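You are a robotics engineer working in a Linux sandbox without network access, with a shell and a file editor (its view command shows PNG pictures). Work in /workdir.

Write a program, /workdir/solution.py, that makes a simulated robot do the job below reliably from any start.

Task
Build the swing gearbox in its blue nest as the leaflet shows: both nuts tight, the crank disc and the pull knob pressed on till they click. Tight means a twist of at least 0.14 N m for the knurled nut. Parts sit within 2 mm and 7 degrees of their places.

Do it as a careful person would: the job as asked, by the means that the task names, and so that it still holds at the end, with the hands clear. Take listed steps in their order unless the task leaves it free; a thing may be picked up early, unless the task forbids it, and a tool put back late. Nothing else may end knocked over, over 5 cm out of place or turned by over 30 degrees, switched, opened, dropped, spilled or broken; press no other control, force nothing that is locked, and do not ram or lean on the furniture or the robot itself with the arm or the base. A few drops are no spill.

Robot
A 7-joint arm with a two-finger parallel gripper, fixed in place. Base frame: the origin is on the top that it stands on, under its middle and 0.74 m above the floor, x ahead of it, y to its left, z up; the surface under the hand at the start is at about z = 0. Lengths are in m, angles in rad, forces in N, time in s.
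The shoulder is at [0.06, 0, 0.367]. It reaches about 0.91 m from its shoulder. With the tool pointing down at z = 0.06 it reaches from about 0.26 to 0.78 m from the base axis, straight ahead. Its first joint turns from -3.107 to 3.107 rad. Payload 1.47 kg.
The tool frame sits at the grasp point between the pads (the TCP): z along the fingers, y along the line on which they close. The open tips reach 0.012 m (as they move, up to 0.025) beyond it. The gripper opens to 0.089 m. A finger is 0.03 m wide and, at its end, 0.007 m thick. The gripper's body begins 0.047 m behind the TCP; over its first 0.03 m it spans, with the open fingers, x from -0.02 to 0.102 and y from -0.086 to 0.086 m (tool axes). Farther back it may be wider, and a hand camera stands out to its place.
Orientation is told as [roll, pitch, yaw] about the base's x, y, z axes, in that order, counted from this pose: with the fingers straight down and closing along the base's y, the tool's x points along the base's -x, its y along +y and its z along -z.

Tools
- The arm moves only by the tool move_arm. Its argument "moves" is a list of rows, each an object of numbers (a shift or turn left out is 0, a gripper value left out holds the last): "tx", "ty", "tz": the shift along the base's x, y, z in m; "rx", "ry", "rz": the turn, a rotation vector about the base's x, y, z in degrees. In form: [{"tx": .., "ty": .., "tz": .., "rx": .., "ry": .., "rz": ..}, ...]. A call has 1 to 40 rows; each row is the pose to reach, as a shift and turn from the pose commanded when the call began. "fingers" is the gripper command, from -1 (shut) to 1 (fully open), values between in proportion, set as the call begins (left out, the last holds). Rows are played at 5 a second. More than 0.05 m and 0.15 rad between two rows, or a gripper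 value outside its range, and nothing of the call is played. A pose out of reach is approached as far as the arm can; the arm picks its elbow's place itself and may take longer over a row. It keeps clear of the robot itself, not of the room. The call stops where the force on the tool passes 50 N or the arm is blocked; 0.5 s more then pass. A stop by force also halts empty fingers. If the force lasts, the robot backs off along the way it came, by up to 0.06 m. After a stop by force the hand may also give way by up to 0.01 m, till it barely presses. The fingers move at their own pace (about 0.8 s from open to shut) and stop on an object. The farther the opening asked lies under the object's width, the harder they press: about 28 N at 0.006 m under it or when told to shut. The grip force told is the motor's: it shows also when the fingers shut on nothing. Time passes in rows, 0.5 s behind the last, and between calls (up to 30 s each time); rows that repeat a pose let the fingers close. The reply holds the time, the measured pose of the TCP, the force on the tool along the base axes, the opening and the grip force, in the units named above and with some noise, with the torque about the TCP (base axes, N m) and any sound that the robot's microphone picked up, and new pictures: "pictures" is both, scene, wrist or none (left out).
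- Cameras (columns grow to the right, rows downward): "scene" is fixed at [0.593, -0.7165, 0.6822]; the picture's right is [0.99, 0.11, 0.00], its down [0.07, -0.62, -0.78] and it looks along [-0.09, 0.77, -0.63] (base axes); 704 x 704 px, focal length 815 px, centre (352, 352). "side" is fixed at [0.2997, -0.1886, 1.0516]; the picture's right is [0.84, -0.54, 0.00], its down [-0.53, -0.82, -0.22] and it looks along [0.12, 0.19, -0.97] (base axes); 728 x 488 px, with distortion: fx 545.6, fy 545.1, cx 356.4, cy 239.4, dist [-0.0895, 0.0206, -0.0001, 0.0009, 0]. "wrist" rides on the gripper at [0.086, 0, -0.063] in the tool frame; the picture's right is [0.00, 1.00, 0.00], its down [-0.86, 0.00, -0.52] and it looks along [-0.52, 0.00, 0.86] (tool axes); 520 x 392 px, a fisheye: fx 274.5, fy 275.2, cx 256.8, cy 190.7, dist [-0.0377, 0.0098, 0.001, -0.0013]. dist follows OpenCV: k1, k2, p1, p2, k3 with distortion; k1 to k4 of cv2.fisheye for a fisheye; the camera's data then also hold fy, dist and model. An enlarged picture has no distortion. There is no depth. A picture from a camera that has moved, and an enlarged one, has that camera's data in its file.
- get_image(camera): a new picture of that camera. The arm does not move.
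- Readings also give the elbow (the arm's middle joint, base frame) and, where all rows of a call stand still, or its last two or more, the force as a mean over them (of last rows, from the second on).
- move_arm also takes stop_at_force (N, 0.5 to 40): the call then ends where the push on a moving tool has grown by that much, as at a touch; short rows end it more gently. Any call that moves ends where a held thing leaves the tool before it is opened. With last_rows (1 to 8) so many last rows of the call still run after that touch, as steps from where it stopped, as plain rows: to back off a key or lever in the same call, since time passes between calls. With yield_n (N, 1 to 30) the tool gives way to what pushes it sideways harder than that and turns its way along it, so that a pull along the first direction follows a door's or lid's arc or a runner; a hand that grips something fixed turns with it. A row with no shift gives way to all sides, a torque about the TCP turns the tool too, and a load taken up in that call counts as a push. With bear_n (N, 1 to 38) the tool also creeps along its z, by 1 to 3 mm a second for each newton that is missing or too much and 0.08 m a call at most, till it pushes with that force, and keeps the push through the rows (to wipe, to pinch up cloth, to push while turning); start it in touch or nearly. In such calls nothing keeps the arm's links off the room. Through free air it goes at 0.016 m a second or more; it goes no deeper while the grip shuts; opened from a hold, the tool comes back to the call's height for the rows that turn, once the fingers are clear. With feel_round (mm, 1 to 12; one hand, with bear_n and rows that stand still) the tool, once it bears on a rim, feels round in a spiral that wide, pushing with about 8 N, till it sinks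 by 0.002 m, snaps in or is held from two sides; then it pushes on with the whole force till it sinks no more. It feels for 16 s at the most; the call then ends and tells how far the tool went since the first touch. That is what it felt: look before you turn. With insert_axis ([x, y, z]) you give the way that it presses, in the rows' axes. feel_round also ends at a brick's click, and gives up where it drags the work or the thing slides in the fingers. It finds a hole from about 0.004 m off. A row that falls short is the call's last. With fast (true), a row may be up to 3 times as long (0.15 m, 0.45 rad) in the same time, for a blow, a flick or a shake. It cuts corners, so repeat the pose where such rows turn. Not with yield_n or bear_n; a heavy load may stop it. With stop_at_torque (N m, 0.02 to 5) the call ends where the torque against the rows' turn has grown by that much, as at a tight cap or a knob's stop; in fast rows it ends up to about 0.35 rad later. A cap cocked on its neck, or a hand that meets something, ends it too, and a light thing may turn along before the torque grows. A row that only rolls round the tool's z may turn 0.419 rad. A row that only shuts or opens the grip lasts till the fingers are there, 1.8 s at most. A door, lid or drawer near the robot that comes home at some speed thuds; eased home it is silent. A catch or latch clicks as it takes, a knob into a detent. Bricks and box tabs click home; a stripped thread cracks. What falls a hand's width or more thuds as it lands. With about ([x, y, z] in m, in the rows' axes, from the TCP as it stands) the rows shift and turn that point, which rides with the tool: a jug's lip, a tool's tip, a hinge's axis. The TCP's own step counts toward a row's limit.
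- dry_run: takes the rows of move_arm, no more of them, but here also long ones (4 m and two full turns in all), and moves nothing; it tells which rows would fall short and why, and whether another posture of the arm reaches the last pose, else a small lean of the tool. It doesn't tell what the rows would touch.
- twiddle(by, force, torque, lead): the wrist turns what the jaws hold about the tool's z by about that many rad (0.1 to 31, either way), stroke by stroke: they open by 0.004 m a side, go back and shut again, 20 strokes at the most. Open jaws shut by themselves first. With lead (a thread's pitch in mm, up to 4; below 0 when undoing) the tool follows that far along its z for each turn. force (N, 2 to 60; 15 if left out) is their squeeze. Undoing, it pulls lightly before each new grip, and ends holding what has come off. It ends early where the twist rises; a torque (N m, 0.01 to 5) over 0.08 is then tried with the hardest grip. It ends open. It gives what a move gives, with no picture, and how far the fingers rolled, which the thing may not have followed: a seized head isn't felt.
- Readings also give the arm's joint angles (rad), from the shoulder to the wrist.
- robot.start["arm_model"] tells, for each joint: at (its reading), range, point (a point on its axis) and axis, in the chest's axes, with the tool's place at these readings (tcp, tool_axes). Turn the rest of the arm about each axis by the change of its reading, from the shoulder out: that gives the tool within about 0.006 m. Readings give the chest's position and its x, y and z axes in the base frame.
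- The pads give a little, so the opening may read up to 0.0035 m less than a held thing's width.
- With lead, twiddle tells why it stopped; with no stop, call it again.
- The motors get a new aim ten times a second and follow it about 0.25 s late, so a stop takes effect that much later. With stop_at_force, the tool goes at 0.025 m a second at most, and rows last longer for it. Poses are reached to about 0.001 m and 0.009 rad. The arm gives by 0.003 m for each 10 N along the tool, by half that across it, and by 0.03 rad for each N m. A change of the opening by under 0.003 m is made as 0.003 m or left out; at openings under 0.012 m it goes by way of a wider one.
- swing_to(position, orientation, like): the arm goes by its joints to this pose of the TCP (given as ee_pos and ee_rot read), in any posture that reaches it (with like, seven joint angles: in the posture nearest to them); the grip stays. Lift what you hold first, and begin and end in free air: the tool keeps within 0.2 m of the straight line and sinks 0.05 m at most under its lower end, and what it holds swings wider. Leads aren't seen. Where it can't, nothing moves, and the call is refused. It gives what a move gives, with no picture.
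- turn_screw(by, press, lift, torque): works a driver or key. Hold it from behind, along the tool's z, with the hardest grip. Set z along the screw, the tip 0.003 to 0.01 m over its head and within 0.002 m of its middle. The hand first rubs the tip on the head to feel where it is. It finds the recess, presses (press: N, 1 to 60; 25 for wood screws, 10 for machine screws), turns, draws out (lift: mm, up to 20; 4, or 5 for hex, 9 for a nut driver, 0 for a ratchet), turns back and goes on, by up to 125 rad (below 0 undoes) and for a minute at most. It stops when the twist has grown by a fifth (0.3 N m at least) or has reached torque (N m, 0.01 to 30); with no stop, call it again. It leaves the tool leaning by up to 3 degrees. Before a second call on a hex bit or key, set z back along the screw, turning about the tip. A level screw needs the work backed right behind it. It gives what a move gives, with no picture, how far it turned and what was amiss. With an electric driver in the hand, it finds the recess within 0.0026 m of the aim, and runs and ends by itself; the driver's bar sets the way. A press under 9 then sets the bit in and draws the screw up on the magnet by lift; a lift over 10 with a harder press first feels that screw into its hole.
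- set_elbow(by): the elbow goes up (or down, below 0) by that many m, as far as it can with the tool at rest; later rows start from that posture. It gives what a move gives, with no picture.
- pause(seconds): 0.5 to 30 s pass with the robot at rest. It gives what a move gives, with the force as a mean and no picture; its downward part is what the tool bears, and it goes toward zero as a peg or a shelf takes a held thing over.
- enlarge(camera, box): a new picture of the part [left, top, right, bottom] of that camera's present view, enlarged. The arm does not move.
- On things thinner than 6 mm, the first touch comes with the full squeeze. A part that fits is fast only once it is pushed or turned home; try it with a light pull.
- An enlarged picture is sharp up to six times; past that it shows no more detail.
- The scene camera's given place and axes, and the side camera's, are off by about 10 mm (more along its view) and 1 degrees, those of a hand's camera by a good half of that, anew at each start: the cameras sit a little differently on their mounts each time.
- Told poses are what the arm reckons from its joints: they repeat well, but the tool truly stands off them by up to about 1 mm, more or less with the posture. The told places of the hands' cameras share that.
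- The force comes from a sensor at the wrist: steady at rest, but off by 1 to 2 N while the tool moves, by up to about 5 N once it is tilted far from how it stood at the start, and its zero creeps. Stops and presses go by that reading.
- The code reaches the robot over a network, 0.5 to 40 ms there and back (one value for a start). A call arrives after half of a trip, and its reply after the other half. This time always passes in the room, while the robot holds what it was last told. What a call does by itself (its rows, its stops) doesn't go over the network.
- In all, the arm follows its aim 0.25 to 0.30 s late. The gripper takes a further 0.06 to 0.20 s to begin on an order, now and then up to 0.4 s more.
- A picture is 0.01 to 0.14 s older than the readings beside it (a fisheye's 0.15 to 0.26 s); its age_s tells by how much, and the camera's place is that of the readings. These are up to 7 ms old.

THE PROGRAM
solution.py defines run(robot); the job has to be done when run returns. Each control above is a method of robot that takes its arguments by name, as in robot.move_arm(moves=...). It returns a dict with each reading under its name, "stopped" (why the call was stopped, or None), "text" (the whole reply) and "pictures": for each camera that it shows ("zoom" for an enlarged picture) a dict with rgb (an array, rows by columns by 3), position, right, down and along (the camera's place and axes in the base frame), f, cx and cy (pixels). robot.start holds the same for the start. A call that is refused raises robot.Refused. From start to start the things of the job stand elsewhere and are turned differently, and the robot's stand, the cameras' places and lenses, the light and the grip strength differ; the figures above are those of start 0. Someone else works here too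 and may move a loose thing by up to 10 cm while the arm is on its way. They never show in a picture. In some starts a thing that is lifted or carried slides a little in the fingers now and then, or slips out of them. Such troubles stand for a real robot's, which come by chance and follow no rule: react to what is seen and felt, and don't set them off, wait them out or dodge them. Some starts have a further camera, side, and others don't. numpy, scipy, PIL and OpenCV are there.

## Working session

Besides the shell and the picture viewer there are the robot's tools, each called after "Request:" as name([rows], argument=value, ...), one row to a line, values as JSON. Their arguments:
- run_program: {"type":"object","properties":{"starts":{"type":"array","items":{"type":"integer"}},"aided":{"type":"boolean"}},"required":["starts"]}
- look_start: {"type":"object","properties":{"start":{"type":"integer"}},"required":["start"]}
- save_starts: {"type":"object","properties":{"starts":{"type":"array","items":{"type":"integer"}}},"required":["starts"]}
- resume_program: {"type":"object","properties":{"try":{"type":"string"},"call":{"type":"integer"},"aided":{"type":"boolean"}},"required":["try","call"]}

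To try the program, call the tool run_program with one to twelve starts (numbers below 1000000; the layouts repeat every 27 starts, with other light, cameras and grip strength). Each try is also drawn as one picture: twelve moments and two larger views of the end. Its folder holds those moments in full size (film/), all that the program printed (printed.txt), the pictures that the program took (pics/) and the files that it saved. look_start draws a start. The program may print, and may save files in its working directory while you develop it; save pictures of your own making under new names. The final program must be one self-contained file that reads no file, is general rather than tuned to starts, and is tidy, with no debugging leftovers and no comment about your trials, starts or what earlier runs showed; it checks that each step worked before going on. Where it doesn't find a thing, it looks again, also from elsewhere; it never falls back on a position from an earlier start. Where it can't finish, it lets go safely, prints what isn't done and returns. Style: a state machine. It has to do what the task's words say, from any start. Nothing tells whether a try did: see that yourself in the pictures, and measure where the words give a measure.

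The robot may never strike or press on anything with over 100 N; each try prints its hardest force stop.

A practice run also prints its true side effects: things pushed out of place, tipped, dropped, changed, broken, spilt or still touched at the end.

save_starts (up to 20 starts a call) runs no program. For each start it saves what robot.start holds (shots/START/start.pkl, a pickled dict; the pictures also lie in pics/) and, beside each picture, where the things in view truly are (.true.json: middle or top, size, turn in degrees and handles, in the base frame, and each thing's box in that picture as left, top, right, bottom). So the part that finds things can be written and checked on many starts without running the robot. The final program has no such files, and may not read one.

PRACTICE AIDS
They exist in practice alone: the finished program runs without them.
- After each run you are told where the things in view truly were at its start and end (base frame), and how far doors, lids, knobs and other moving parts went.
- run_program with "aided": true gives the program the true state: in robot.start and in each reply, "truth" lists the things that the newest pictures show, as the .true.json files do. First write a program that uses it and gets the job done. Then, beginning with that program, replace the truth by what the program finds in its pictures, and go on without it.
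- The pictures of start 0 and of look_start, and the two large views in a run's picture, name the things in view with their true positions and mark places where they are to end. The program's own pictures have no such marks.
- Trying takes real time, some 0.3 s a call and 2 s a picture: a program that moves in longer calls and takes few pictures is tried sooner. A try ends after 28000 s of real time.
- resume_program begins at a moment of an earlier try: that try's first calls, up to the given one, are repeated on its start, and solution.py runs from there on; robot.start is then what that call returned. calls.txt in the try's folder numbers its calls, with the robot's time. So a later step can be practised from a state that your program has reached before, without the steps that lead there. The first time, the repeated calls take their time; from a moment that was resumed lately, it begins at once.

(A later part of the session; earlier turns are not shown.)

View /workdir/view/s1.png

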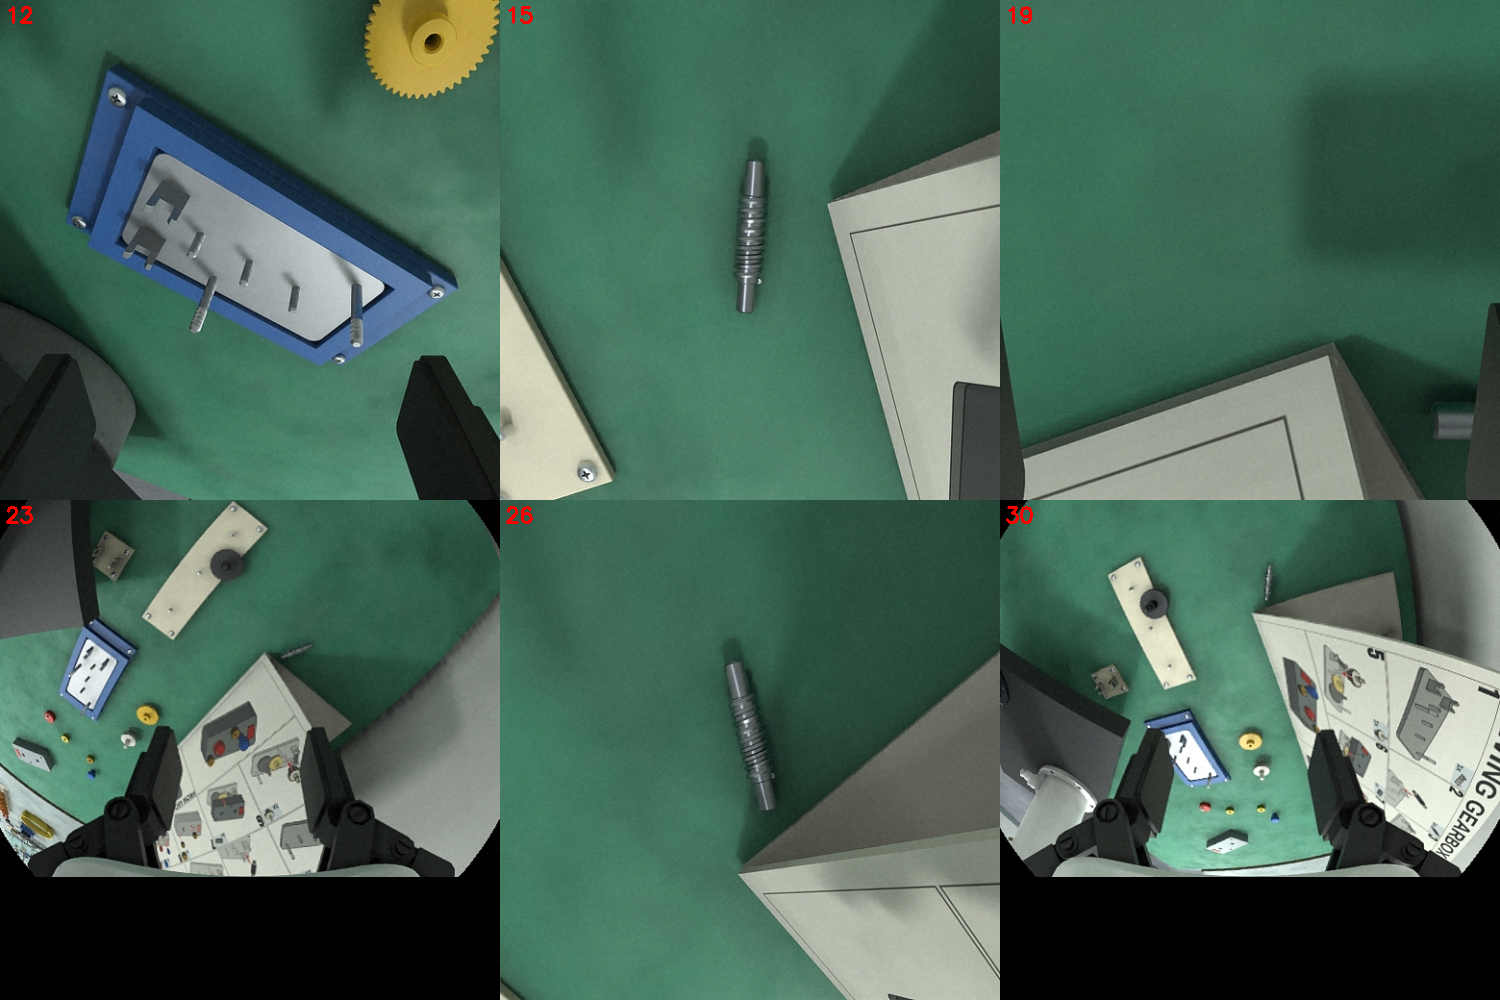

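```bash
cd /workdir && for s in 56 58 70 73 79; do echo "== $s"; awk '/STATE press/{f=1} /STATE check/{f=0} f||/^check/' runs/013_start$s/debug.txt | tail -21 | grep -v '^STATE\|swing\|move_1  ' | sed 's/ w[0-9]* c[0-9]*//; s/, .insert_axis.: .0, 0, -1.//; s/stopped in.*/STOP/; s/.mean force.*//' | cut -c1-170; done
```

```text
== 56
check 0.88 [-0.1 -0.2  0.1] 1.2 True
check 0.76 [-0.5 -0.1  1.6] 0.4 False
  #220 move_1 {'fingers': -1.0} t546.5 p[0.5261, 0.1775, 0.0896] r[ 0.   -0.    2.91] F[0.2, -0.5, 0.0] o0.0 g20.3 {
  #223 move_5 {'stop_at_force': 3.5} t549.8 p[0.5271, 0.1734, 0.0878] r[ 0.   -0.    2.91] F[0.2, -0.3, 0.4] o0.0 g21.8  STOP
  #224 move_10 {'bear_n': 12} t552.3 p[0.5288, 0.1744, 0.0875] r[-0.   0.   2.9] F[-2.8, -1.8, 11.3] o0.0 g22.3 {
  #225 move_10 {'bear_n': 24} t554.8 p[0.5297, 0.1749, 0.0864] r[-0.    0.    2.91] F[-8.8, -3.0, 25.4] o0.0 g22.0 {'heard': 'snap', 
check 0.83 [-0.1 -0.1 -0.1] 0.8 True
check 0.75 [ 0.   0.4 -1.1] 0.2 False
  #255 move_1 {'fingers': -0.753} t587.4 p[0.4924, 0.135, 0.0787] r[-0.01  0.    1.86] F[0.0, -0.6, 0.1] o0.0109 g0.6 {
  #258 move_8 {'stop_at_force': 3.5} t592.0 p[0.4927, 0.1354, 0.0775] r[-0.    0.    0.82] F[-0.2, -0.5, 0.9] o0.0109 g0.0  STOP
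  #259 move_10 {'bear_n': 12} t594.5 p[0.4934, 0.1355, 0.0765] r[-0.    0.    0.82] F[-3.6, -2.2, 11.5] o0.0109 g0.1 {
  #260 move_10 {'bear_n': 24} t597.0 p[0.4936, 0.1356, 0.0758] r[-0.    0.    0.82] F[-8.6, -3.9, 23.2] o0.0116 g1.5 {'heard': 'snap', 
check 0.92 [-0.1  0.3 -2. ] 0.2 True
== 58
  #204 move_1 {'fingers': -1.0} t538.0 p[0.5521, 0.2122, 0.0878] r[ 0.    0.   -0.14] F[-0.1, -0.3, 1.6] o0.0 g21.7 {
  #207 move_5 {'stop_at_force': 3.5} t541.3 p[0.5521, 0.2122, 0.088] r[ 0.    0.   -0.14] F[-0.6, -0.1, 0.1] o0.0 g22.2  STOP
  #208 move_10 {'bear_n': 12} t543.9 p[0.5531, 0.213, 0.0877] r[ 0.    0.   -0.14] F[-2.5, -1.5, 11.2] o0.0 g21.8 {
  #209 move_10 {'bear_n': 24} t546.4 p[0.5539, 0.2136, 0.0863] r[ 0.    0.   -0.14] F[-6.0, -2.2, 23.5] o0.0 g21.9 {'heard': 'snap', 
check 0.9 [ 0.5 -0.4  0.2] 1.4 True
check 0.76 [-0.1  0.1 -0.6] 0.5 False
  #239 move_1 {'fingers': -0.753} t580.6 p[0.5196, 0.1706, 0.0795] r[-0.01  0.    1.92] F[-0.9, -0.4, -0.5] o0.0108 g0.5 {
  #242 move_8 {'stop_at_force': 3.5} t585.0 p[0.5199, 0.1711, 0.0841] r[-0.    0.    0.72] F[-0.6, -0.2, -0.2] o0.0108 g0.1  STOP
  #243 move_6 {'stop_at_force': 3.5} t586.1 p[0.5196, 0.1712, 0.0832] r[-0.    0.    0.72] F[-0.7, -0.1, -0.5] o0.0108 g0.1  STOP
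  #244 move_10 {'bear_n': 12} t588.7 p[0.5205, 0.171, 0.0771] r[-0.   -0.    0.73] F[-2.9, -1.0, 11.5] o0.0108 g0.1 {
  #245 move_10 {'bear_n': 24} t591.2 p[0.5208, 0.171, 0.0769] r[0.   0.   0.73] F[-7.2, -2.2, 23.3] o0.0112 g1.1 {
  #246 move_10 {'bear_n': 38} t593.8 p[0.5212, 0.1707, 0.0754] r[0.   0.   0.73] F[-11.7, -4.7, 38.7] o0.0117 g2.6 {'heard': 'snap', 
check 0.94 [ 0.4  0.2 -1.7] 0.6 True
== 70
check 0.92 [-0.3 -0.3  0.4] 0.4 True
check 0.86 [0.2 0.7 1. ] 0.2 False
  #218 move_1 {'fingers': -1.0} t539.5 p[0.309, 0.2876, 0.0875] r[-0.    0.    2.09] F[-0.1, -0.1, 2.6] o0.0 g22.2 {
  #221 move_5 {'stop_at_force': 3.5} t542.6 p[0.3087, 0.2873, 0.0876] r[-0.    0.    2.09] F[0.1, 0.1, 0.4] o0.0 g22.7  STOP
  #222 move_10 {'bear_n': 12} t545.2 p[0.3096, 0.2882, 0.0875] r[-0.   -0.    2.09] F[-1.7, -1.6, 11.3] o0.0 g22.3 {
  #223 move_10 {'bear_n': 24} t547.8 p[0.3103, 0.289, 0.0864] r[-0.   -0.    2.09] F[-4.2, -4.6, 24.4] o0.0 g21.7 {'heard': 'snap', 
check 0.87 [-0.2  0.3  0.3] 1.5 True
check 0.82 [-0.4  0.1 -1.1] 0.3 False
  #253 move_1 {'fingers': -0.753} t580.8 p[0.3597, 0.2863, 0.0796] r[ 0.    0.   -2.64] F[0.0, 0.0, 0.0] o0.0108 g0.1 {
  #256 move_8 {'stop_at_force': 3.5} t584.9 p[0.3592, 0.2855, 0.0781] r[-0.05  0.05 -3.14] F[-0.1, -0.4, 0.7] o0.0108 g0.2  STOP
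  #257 move_10 {'bear_n': 12} t587.4 p[0.3597, 0.2858, 0.0773] r[-0.05  0.05 -3.14] F[-2.7, -2.9, 10.3] o0.0108 g0.7 {
  #258 move_10 {'bear_n': 24} t590.0 p[0.3596, 0.2858, 0.0759] r[-0.04  0.05 -3.14] F[-7.2, -6.9, 24.9] o0.0112 g1.4 {'heard': 'snap', 
check 0.95 [-0.5 -0.2 -1.8] 0.7 True
== 73
check 0.88 [ 0.2 -0.2  0.4] 1.1 True
check 0.81 [-0.3  0.2  1.2] 0.2 False
  #232 move_1 {'fingers': -1.0} t558.8 p[0.453, 0.3066, 0.0882] r[-0.    0.    2.95] F[0.4, 0.0, 1.3] o0.0 g21.7 {
  #235 move_5 {'stop_at_force': 3.5} t562.0 p[0.4551, 0.3067, 0.0882] r[-0.    0.    2.94] F[0.2, -0.1, 0.4] o0.0 g20.2  STOP
  #236 move_10 {'bear_n': 12} t564.5 p[0.456, 0.3078, 0.0878] r[-0.    0.    2.94] F[-2.3, -1.1, 11.0] o0.0 g21.9 {
  #237 move_10 {'bear_n': 24} t567.1 p[0.4563, 0.3085, 0.0866] r[-0.    0.    2.94] F[-6.2, -3.9, 23.3] o0.0 g22.1 {'heard': 'snap', 
check 0.83 [-0.4 -0.2 -0.3] 1.3 True
check 0.7 [-0.4 -0.3 -0.7] 0.1 False
  #267 move_1 {'fingers': -0.753} t604.9 p[0.4204, 0.2658, 0.0816] r[ 0.    0.05 -1.77] F[0.4, -0.2, -0.1] o0.0108 g0.1 {
  #270 move_8 {'stop_at_force': 3.5} t609.6 p[0.4206, 0.2661, 0.0779] r[-0.    0.   -2.63] F[0.1, 0.0, 0.5] o0.0104 g0.1  STOP
  #271 move_10 {'bear_n': 12} t612.2 p[0.4213, 0.2669, 0.0774] r[-0.    0.   -2.63] F[-2.3, -2.2, 11.3] o0.0104 g0.1 {
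  #272 move_10 {'bear_n': 24} t614.8 p[0.4213, 0.2671, 0.0761] r[ 0.    0.   -2.63] F[-6.8, -5.4, 23.6] o0.0108 g1.0 {'heard': 'snap', 
check 0.8 [-0.1 -0.  -1.5] 0.2 True
== 79
  #224 move_1 {'fingers': -1.0} t548.2 p[0.3157, -0.0928, 0.0884] r[-0.  -0.  -2.5] F[-1.4, 2.9, 5.9] o0.0 g22.0 {
  #228 move_5 {'stop_at_force': 3.5} t552.3 p[0.3172, -0.0944, 0.0883] r[ 0.   -0.   -2.33] F[0.1, 0.4, 0.3] o0.0 g21.8  STOP
  #229 move_10 {'bear_n': 12} t554.8 p[0.3176, -0.0938, 0.0867] r[ 0.   -0.   -2.33] F[-0.4, 0.2, 11.2] o0.0 g21.9 {'heard': 'snap', 
check 0.85 [-0.3 -0.1  0.1] 1.0 True
check 0.78 [-0.1  0.2 -1. ] 0.5 False
  #259 move_1 {'fingers': -0.753} t588.5 p[0.3234, -0.1457, 0.0789] r[ 0.   -0.    2.72] F[0.2, 0.1, -0.9] o0.0108 g0.1 {
  #263 move_8 {'stop_at_force': 3.5} t595.0 p[0.3234, -0.1451, 0.0785] r[-0.    0.   -1.46] F[0.3, 0.5, -0.1] o0.0108 g0.1  STOP
  #264 move_10 {'bear_n': 12} t597.5 p[0.324, -0.1452, 0.0775] r[-0.    0.   -1.46] F[-0.7, 0.5, 12.8] o0.0108 g0.1 {
  #265 move_10 {'bear_n': 24} t600.1 p[0.3243, -0.1454, 0.0771] r[ 0.    0.   -1.46] F[-2.1, 1.2, 23.7] o0.0112 g1.3 {
  #266 move_10 {'bear_n': 38} t602.6 p[0.3245, -0.1458, 0.0759] r[ 0.    0.   -1.46] F[-3.6, 2.9, 37.8] o0.0101 g11.1 {'heard': 'snap', 
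check 0.75 [-0.2 -0.  -1.7] 1.5 True
```

```bash
cd /workdir && ls && cat build.sh && wc -l src/* && cat src/a_geo.py src/b_models.py
```

```text
build.sh
dev
mont.py
pics
runs
shots
solution.py
src
start0
view
#!/bin/sh
cd /workdir
if [ -n "$1" ]; then cat src/[a-z]_*.py dev/wrap.py dev/$1.py > solution.py
else cat src/[a-z]_*.py | grep -v '^ *debug(' > solution.py; fi
python -c "import ast;ast.parse(open('solution.py').read())" && wc -l solution.py
  208 src/a_geo.py
  197 src/b_models.py
  281 src/c_vis.py
  258 src/d_arm.py
   93 src/e_eyes.py
  167 src/f_bench.py
  112 src/g_plan.py
  402 src/h_job.py
 1718 total
"""Builds the swing gearbox in its nest.

A state machine (class Job) surveys the bench, then takes each part through
find -> pick -> carry -> seat -> fasten -> check. Things are measured by fitting
the edges of simple solid models to the hand camera's pictures.
Poses are 4 x 4 matrices in the base frame; shapes are written in mm.
"""
import copy
import itertools
from dataclasses import dataclass, field

import cv2
import numpy as np
from scipy.optimize import least_squares, linprog
from scipy.spatial.transform import Rotation

MM = 1e-3
DEG = np.pi / 180
X, Y, Z = np.eye(3)
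DOWN = np.diag([-1.0, 1.0, -1.0, 1.0])
SHOULDER = np.array([0.06, 0.0, 0.367])
FULL_OPENING = 0.089


# ---------------------------------------------------------------- geometry

def wrap(angle):
    return (angle + np.pi) % (2 * np.pi) - np.pi


def unit(v):
    return v / np.maximum(np.linalg.norm(v, axis=-1, keepdims=True), 1e-12)


def pose(at=(0, 0, 0), turn=(0, 0, 0)):
    """The pose with this position and this rotation vector."""
    T = np.eye(4)
    T[:3, :3] = cv2.Rodrigues(np.array(turn, float))[0]
    T[:3, 3] = at
    return T


def frame(x, y, z, at):
    T = np.eye(4)
    T[:3] = np.column_stack([x, y, z, at])
    return T


def flat(x, y, z=0.0, yaw=0.0):
    return pose((x, y, z), (0, 0, yaw))


def along(axis, at):
    """A pose whose z is this axis, by the least turn from upright."""
    hinge = np.cross(Z, axis)
    hinge = unit(hinge) if np.linalg.norm(hinge) > 1e-6 else X
    return pose(at, hinge * angle_between(Z, axis))


def inverse(T):
    return np.linalg.inv(T)


def apply(T, points):
    return np.asarray(points) @ T[:3, :3].T + T[:3, 3]


def shifted(T, by):
    return pose(by) @ T


def turned(T, turn, about=None):
    """T, turned by a rotation vector in the base's axes about a point (its own origin)."""
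    about = T[:3, 3] if about is None else about
    return pose(about, turn) @ pose(-about) @ T


def turn_between(A, B):
    return Rotation.from_matrix(B[:3, :3] @ A[:3, :3].T).as_rotvec()


def angle_between(a, b):
    return np.arctan2(np.linalg.norm(np.cross(a, b)), np.dot(a, b))


def twist_between(A, B):
    return np.linalg.norm(turn_between(A, B))


def gap_between(A, B):
    return np.linalg.norm(A[:3, 3] - B[:3, 3])


def yaw_of(T):
    return np.arctan2(T[1, 0], T[0, 0])


def outward(point):
    """The level direction from the robot's column to a point."""
    return unit((point - SHOULDER) * [1, 1, 0])


def piece(z0, z1, r=0.0, top=None, size=None, at=(0, 0), hole=False, crisp=True):
    """An upright cylinder or cone (radius r to top), or a box (size) with corners of radius r.

    Only the edges of crisp pieces are looked for in pictures.
    """
    core = (0, 0) if size is None else np.array(size) / 2 - r
    return np.r_[np.r_[at, core, r, r if top is None else top, z0, z1] * MM, hole, crisp]


class Shape:
    """A rigid thing: the union of its pieces, less those that are holes."""

    def __init__(self, *pieces):
        self.pieces = np.array(pieces)
        self.hole, self.crisp = self.pieces[:, 8:].T > 0
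        rims = [[self.rim(p, p[4], p[6]), self.rim(p, p[5], p[7])] for p in self.pieces]
        self.hulls = [np.vstack([low[0], high[0]]) for (low, high), p in zip(rims, self.pieces) if not p[8]]
        self.rim_points, self.rim_tangents = map(np.vstack, zip(*itertools.chain(*itertools.compress(rims, self.crisp))))
        self.points = np.vstack(self.hulls)
        self.low, self.high = self.points.min(0), self.points.max(0)
        self.middle = (self.low + self.high) / 2
        self.radius = np.linalg.norm(self.points - self.middle, axis=1).max()

    @staticmethod
    def rim(p, r, z):
        """Points and tangents round a piece's outline."""
        step = max(1.2 * MM, (4 * (p[2] + p[3]) + 2 * np.pi * r) / 130)
        points, tangents = [], []
        for k, sign in enumerate([(1, 1), (-1, 1), (-1, -1), (1, -1)]):
            corner = np.r_[p[:2] + p[2:4] * sign, z]
            count = max(3, round(np.pi / 2 * r / step)) if r > 0 else 0
            for a in (k + (np.arange(count) + 0.5) / max(count, 1)) * np.pi / 2:
                points.append(corner + r * np.array([np.cos(a), np.sin(a), 0]))
                tangents.append([-np.sin(a), np.cos(a), 0])
            a = (k + 1) * np.pi / 2
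            normal, tangent = np.array([np.cos(a), np.sin(a), 0]), np.array([-np.sin(a), np.cos(a), 0])
            length = 2 * p[2 + k % 2]
            for s in np.linspace(0, length, int(np.ceil(length / step)) + 1)[:-1]:
                points.append(corner + r * normal + s * tangent)
                tangents.append(tangent)
        return np.array(points), np.array(tangents)

    def distance(self, points):
        """Signed distance from points, in the shape's axes, to its surface."""
        x, y, z = np.moveaxis(np.asarray(points, np.float32), -1, 0)
        solid, hollow = np.full(x.shape, 9.0, np.float32), -9.0
        for cx, cy, hx, hy, r0, r1, z0, z1, hole, _ in self.pieces.tolist():
            dx, dy = np.abs(x - cx) - hx, np.abs(y - cy) - hy
            side = np.hypot(np.maximum(dx, 0), np.maximum(dy, 0)) + np.minimum(np.maximum(dx, dy), 0) - r0
            if r1 != r0:
                side -= (r1 - r0) * np.clip((z - z0) / (z1 - z0), 0, 1)
            if hole:
                hollow = np.maximum(hollow, -np.maximum(side, z0 - z))
                continue
            end = np.maximum(z0 - z, z - z1)
            outside = np.hypot(np.maximum(side, 0), np.maximum(end, 0))
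            solid = np.minimum(solid, outside + np.minimum(np.maximum(side, end), 0))
        return np.maximum(solid, hollow)

    def edges(self, eye):
        """Points and tangents of the rims and of the upright outlines seen from an eye."""
        points, tangents = [self.rim_points], [self.rim_tangents]
        for p in self.pieces[self.crisp & ~self.hole]:
            s = np.linspace(0, 1, int(np.clip((p[7] - p[6]) / MM, 1, 14)) + 2)[1:-1, None]
            for sign in np.array([(1, 1), (-1, 1), (-1, -1), (1, -1)]):
                corner = p[:2] + p[2:4] * sign
                sight = eye[:2] - corner
                spread = np.arccos(min(1.0, p[4] / max(np.linalg.norm(sight), 1e-9)))
                for a in np.arctan2(sight[1], sight[0]) + np.array([-spread, spread])[:1 + (p[4] > 0)]:
                    normal = np.array([np.cos(a), np.sin(a)])
                    if p[4] == 0 or np.all(normal * sign > 0):
                        low, high = np.r_[corner + p[4] * normal, p[6]], np.r_[corner + p[5] * normal, p[7]]
                        points.append(low + s * (high - low))
                        tangents.append(np.tile(unit(high - low), (len(s), 1)))
        return np.vstack(points), np.vstack(tangents)

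    def hides(self, points, eye, slack):
        """Which points have the shape, grown by slack, between them and the eye."""
        way = eye - points
        length = np.linalg.norm(way, axis=1)
        way = way / length[:, None] + 1e-9
        a, b = (self.low - slack - points) / way, (self.high + slack - points) / way
        enter, leave = np.maximum(np.minimum(a, b).max(1), 0), np.minimum(np.maximum(a, b).min(1), length)
        hidden = leave > enter
        steps = np.r_[np.geomspace(0.004, 0.12, 9), np.linspace(0.16, 0.98, 17)]
        t = enter[hidden, None] + (leave - enter)[hidden, None] * steps
        hidden[hidden] = (self.distance(points[hidden, None] + t[..., None] * way[hidden, None]) < slack).any(1)
        return hidden


@dataclass
class Body:
    """A shape at a pose."""
    shape: Shape
    pose: np.ndarray

    def distance(self, points):
        return self.shape.distance(apply(inverse(self.pose), points))

    @property
    def middle(self):
        return apply(self.pose, self.shape.middle)

    @property
    def points(self):
        return apply(self.pose, self.shape.points)


# ---------------------------------------------------------------- the things

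# The plate's frame: origin on the bench under its middle, x along it away from the worm.
PINS = {'white': (-26, 0), 'idler': (0, 0), 'crank': (26, 0)}
STUDS = [(-9, -21.5), (47, 19)]
CRADLE_X, PLATE_TOP, PIN_TOP, STUD_TOP, COVER_TOP = -44.8, 14, 29.2, 47, 39

NEST = Shape(piece(0, 7.6, size=(171.4, 85.7)), piece(7.6, 15.95, size=(140.4, 82.5)),
             piece(8, 15.95, size=(118.5, 60.4), hole=True))
PLATE = Shape(piece(8, PLATE_TOP, 5.8, size=(115.6, 57.5)),
              *[p for at in PINS.values() for p in (piece(PLATE_TOP, PIN_TOP - 1, 2, at=at),
                                                    piece(PIN_TOP - 1, PIN_TOP, 2, top=1, at=at))],
              *[p for at in STUDS for p in (piece(PLATE_TOP, STUD_TOP - 1, 2.45, at=at),
                                            piece(STUD_TOP - 1, STUD_TOP, 2.45, top=1.45, at=at))],
              *[piece(PLATE_TOP, 25.4, size=(12.8, 4), at=(CRADLE_X, y)) for y in (-14.8, 14.8)],
              *[piece(25.4, 32.4, size=(3, 4), at=(CRADLE_X + x, y)) for x in (-4.9, 4.9) for y in (-14.8, 14.8)])
RACKS = Shape(piece(0, 6, size=(180, 52), at=(-220, 50)), piece(0, 6, size=(48, 52), at=(-170, -60)),
              *[piece(6, 21, 2, at=(-220 + x, 50)) for x in (-57, 0, 57)],
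              *[piece(6, 24, size=(12.8, 4), at=(-170, -60 + y)) for y in (-14.8, 14.8)])
WORKSPACE = Shape(piece(0, 50, size=(124, 66)))
# The leaflet's frame: origin in the middle of its foot, y towards its back, where the bench ends.
LEAFLET = Body(Shape(piece(-2, 0, size=(420, 297), at=(0, 148.5))), pose(turn=X * 63.2 * DEG))
LEAFLET_BACK = Shape(piece(0, 4, size=(420, 193), at=(0, 96.5)), piece(0, 200, size=(300, 80), at=(0, 150)),
                     piece(0, 700, size=(1200, 100), at=(0, 270)))
ROBOT = [Body(Shape(piece(55, 100, size=(274, 344), at=(0, 50)), piece(0, 60, 100)), pose()),
         Body(Shape(piece(100, 112, 63, at=(60, 0)), piece(100, 430, 50, at=(60, 0))), pose()),
         Body(Shape(piece(100, 1200, 30, at=(-105, 168))), pose())]

WORM = Shape(piece(-20.4, -11, 2.4), piece(11, 20.4, 2.4), piece(-12.2, 12.2, 4.2, crisp=False))
CRANK = Shape(piece(0.2, 4.7, 18.9), piece(4.7, 17.8, 5.95), piece(17.8, 25.4, 4.5), piece(25.4, 33.2, 3),
              piece(33.2, 34, 3, top=2.3))
IDLER = Shape(piece(0.2, 7, 8.4), piece(7, 9.9, 17.95), piece(9.9, 19, 5.85), piece(15, 19, 2.1, hole=True))
WHITE = Shape(piece(0.2, 11.5, 8.4), piece(11.5, 18, 14.05), piece(18, 25.5, 4.5), piece(25.5, 35.3, 3),
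              piece(35.3, 36.1, 3, top=2.3))
COVER = Shape(piece(0, 25, 6.2, size=(116, 58)), piece(25, 26.4, size=(12, 24), at=(-47, 0)),
              *[piece(22.5, 25, 4.9, at=PINS[name], hole=True) for name in ('white', 'crank')],
              *[piece(22.5, 25, 2.8, at=at, hole=True) for at in STUDS])
NUT = Shape(piece(0.1, 3.3, 5.5), piece(3.3, 12, 8.35), piece(0, 12, 2.8, hole=True))
KNOB = Shape(piece(0.2, 10, 6), piece(10, 18, 9.5), piece(18, 20, 9.5, top=7.5))
DISC = Shape(piece(0.2, 9.5, 12.5), piece(9.5, 11, 12.5, top=11), piece(11, 18, 2, at=(8, 0)))


def fingertip(opening):
    """How far the fingertips reach beyond the tool's origin."""
    return np.sqrt(0.055 ** 2 - (opening / 2 - 0.009) ** 2) - 0.0299


def fingers_shape(opening):
    """The ends of the fingers, exactly enough to measure by, in the tool's frame."""
    half, tip = opening / 2 / MM, fingertip(opening) / MM - 1.2
    return Shape(*[piece(tip - length, tip, size=(29.1, thick), at=(0, side * (half + out)))
                   for side in (-1, 1) for length, thick, out in [(15, 4.8, 5.2), (40, 2.8, 1.4)]])


def hand_shape(opening):
    """The parts of the hand that can hide things from its camera, in the tool's frame."""
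    half, tip = opening / 2 / MM, fingertip(opening) / MM
    pieces = [piece(-110, -47, size=(42, 104))]
    for side in (-1, 1):
        pieces += [piece(tip - 17, tip - 1, size=(32, 7), at=(0, side * (half + 3.5))),
                   piece(tip - 50, tip - 17, size=(32, 13), at=(0, side * (half + 6.5))),
                   piece(tip - 66, tip - 48, size=(38, 26), at=(0, side * (half + 15))),
                   piece(tip - 95, tip - 64, size=(38, 42), at=(0, side * (half + 22)))]
    return Shape(*pieces)


def hand_balls(opening):
    """Balls (x, y, z, radius) that cover the hand, in the tool's frame."""
    half, tip = opening / 2 / MM, fingertip(opening) / MM
    balls = [(x, side * (half + out), tip, 0) for x in (-14.5, 14.5) for side in (-1, 1) for out in (0, 7)]
    for back, out, radius, xs in [(3.5, 3.5, 3.5, (-12, -8, -4, 0, 4, 8, 12)), (10, 3.5, 3.5, (-12.5, -6, 0, 6, 12.5)),
                                  (22, 6, 6, (-11, -4, 4, 11)), (34, 6, 6, (-11, 0, 11)), (46, 7, 7, (-10, 10)),
                                  (58, 15, 13, (-7, 7)), (74, 28, 14, (-6, 6))]:
        balls += [(x, side * (half + out), tip - back, radius) for x in xs for side in (-1, 1)]
    balls += [(0, y, -69, 23) for y in (-28, 0, 28)] + [(0, y, -100, 37) for y in (-20, 20)]
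    balls += [(0, 0, -140, 48), (0, 0, -175, 57), (0, 0, -215, 50), (87, 0, -66, 23), (60, 0, -95, 14),
              (-47, 0, -93, 26), (-47, 0, -122, 26)]
    return np.array(balls) * MM


def room(tools, opening, bodies, floor=-1.0, load=None):
    """The least gap between the hand with its load, at each pose, and these bodies or a level floor."""
    tools, balls = np.asarray(tools), hand_balls(opening)
    if load is not None:
        points = load.points[::max(1, len(load.points) // 50)]
        balls = np.vstack([balls, np.c_[points, np.zeros(len(points))]])
    centres = balls[:, :3] @ tools[:, :3, :3].transpose(0, 2, 1) + tools[:, None, :3, 3]
    gaps = centres[..., 2] - floor
    for body in bodies:
        gaps = np.minimum(gaps, body.distance(centres))
    return (gaps - balls[:, 3]).min(1)


@dataclass
class Grip:
    """A way to hold a part. The point pinched and the tool's pose are in the part's frame."""
    width: float
    middle: np.ndarray
    tool: np.ndarray
    pitch: float
    cost: float


def grips(shape, width, height, length, reach, cost=0.0, turn=(0, 0, 0),
          pitches=(0, 3, 8, 14, 22, 32, 45, 60, 75, 90, 105, 120, 135)):
    """The grips that pinch a part along an upright line of this length, with the tips about reach past its middle."""
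    middle, tip = pose(height * MM * Z, turn), fingertip(width * MM)
    line = apply(middle, np.outer(np.linspace(-0.5, 0.5, 21) * length * MM, Z))
    wider = [Body(Shape(p), pose()) for p in shape.pieces if p[4] > (width / 2 + 0.5) * MM]
    found = []
    for pitch, slide, share in itertools.product({s * p for p in pitches for s in (1, -1)}, (0, -6, 6, -11, 11),
                                                 (1, 0.55, 0.1)):
        tool = middle @ pose(turn=Y * pitch * DEG) @ DOWN @ pose((slide * MM, 0, share * reach * MM - tip))
        x, _, z = apply(inverse(tool), line).T
        covered = np.mean((np.abs(x) < 14 * MM) & (z < tip - 0.5 * MM))
        if covered > 0.4 and room([tool], width * MM, wider)[0] > MM:
            found.append(Grip(width * MM, middle[:3, 3], tool, abs(pitch) * DEG,
                              cost + 3 * (1 - covered) + 0.5 * (1 - share) + 0.05 * abs(slide) + 0.03 * abs(pitch)))
    return found


SPINS = np.array([flat(0, 0, 0, a * DEG) for a in range(0, 360, 10)])


@dataclass
class Kind:
    """A kind of part. From above it shows its colour at the height face, over this outline (a diameter, or sides)."""
    name: str
    shape: Shape
    colour: str
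    face: float
    outline: tuple
    grips: list
    falls: tuple = ()                           # the tilts at which it can lie when it has fallen over
    symmetry: np.ndarray = field(default_factory=SPINS.copy)        # the turns that leave it the same to grip
    mark: tuple = ()                            # points that are redder (1) or less red (-1) than the rest
    rest: tuple = (0, 0, 0)                     # how it is turned when it lies as it should
    shiny: bool = False                         # whether highlights would pass for its edges

    def lying(self, place, tilt=0.0):
        """The part at rest on a level surface, with its middle over a place."""
        body = Body(self.shape, pose(turn=Y * tilt * DEG) @ pose(turn=self.rest))
        return Body(self.shape, place @ shifted(body.pose, -np.r_[body.middle[:2], body.points[:, 2].min()]))

    def tilt(self, T):
        """How far a pose is tilted from the way the part should lie."""
        return abs(angle_between(T[:3, 2], Z) - np.linalg.norm(self.rest))

    def misturn(self, a, b=0):
        """The demerit of seating the part in the symmetric turn a when its mark asks for the turn b."""
        angle = abs(wrap((a - b) * 2 * np.pi / len(self.symmetry))) if self.mark else 0.0
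        return 0.15 * angle / DEG if angle < 25 * DEG else np.inf


WORM_KIND = Kind('steel worm', WORM, 'grey', 4, (42, 8),
                 grips(WORM, 42, 0, 5, 3, turn=X * 90 * DEG, pitches=(0,))
                 + grips(WORM, 8.4, 0, 24, 3, pitches=(90,)),
                 symmetry=np.vstack([SPINS, SPINS @ pose(turn=X * np.pi)]), rest=Y * 90 * DEG, shiny=True)
CRANK_KIND = Kind('black crank gear', CRANK, 'black', 4, (38,),
                  grips(CRANK, 11.9, 11.4, 12, 4.9) + grips(CRANK, 38.6, 2.7, 4.6, 1.5, cost=3), (119,))
IDLER_KIND = Kind('yellow idler gear', IDLER, 'yellow', 9, (36,),
                  grips(IDLER, 12, 14.7, 8, 3.4) + grips(IDLER, 36.7, 8.2, 3.5, 4, cost=3), (32, 144, 180))
WHITE_KIND = Kind('white gear', WHITE, 'white', 16, (28,),
                  grips(WHITE, 9, 22, 7, 2.4) + grips(WHITE, 28.7, 14.7, 6.5, 4, cost=3), (28, 122))
COVER_KIND = Kind('cover', COVER, 'grey', 14, (122, 66), grips(COVER, 58, 17, 16, 8), (180,),
                  symmetry=SPINS[::18], mark=(1, [(-47, y, 26.4) for y in (-8, 0, 8)]))
NUT_KIND = Kind('knurled nut', NUT, 'yellow', 8, (17,), grips(NUT, 16.7, 8, 8, 3.5), (90, 180))
KNOB_KIND = Kind('pull knob', KNOB, 'blue', 15, (20,), grips(KNOB, 19, 14, 8, 5), (70, 90, 180))
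DISC_KIND = Kind('crank disc', DISC, 'red', 7, (25,), grips(DISC, 25, 5.5, 8, 3.3), (90, 155),
                 mark=(-1, [(8, y, z) for y in (-1, 0, 1) for z in (12, 14.5, 17)]))


@dataclass
class Step:
    """One step of the leaflet. Heights are in mm above the part's seat."""
    kind: Kind
    seat: np.ndarray                            # its pose in the plate's frame
    entry: float                                # where it first meets what it goes on
    landing: float = 0.0                        # where it comes to rest before it is fastened
    fastening: str = ''
    centring: bool = False                      # whether it must draw the plate to the nest's middle to clear the rim


def seat_at(place, height, turn=(0, 0, 0)):
    return pose(np.r_[place, height] * MM, turn)


STEPS = [Step(WORM_KIND, seat_at((CRADLE_X, 0), 28.2, X * 90 * DEG), 8.5),
         Step(CRANK_KIND, seat_at(PINS['crank'], PLATE_TOP), 15.5),
         Step(IDLER_KIND, seat_at(PINS['idler'], PLATE_TOP), 15.5),
         Step(WHITE_KIND, seat_at(PINS['white'], PLATE_TOP), 15.5),
         Step(COVER_KIND, seat_at((0, 0), PLATE_TOP), 14, centring=True),
         *[Step(NUT_KIND, seat_at(stud, COVER_TOP), 8, 4.7, 'screw') for stud in STUDS],
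         Step(KNOB_KIND, seat_at(PINS['white'], 42), 8.5, 1, 'press'),
         Step(DISC_KIND, seat_at(PINS['crank'], 42), 6.5, 1, 'press')]
```

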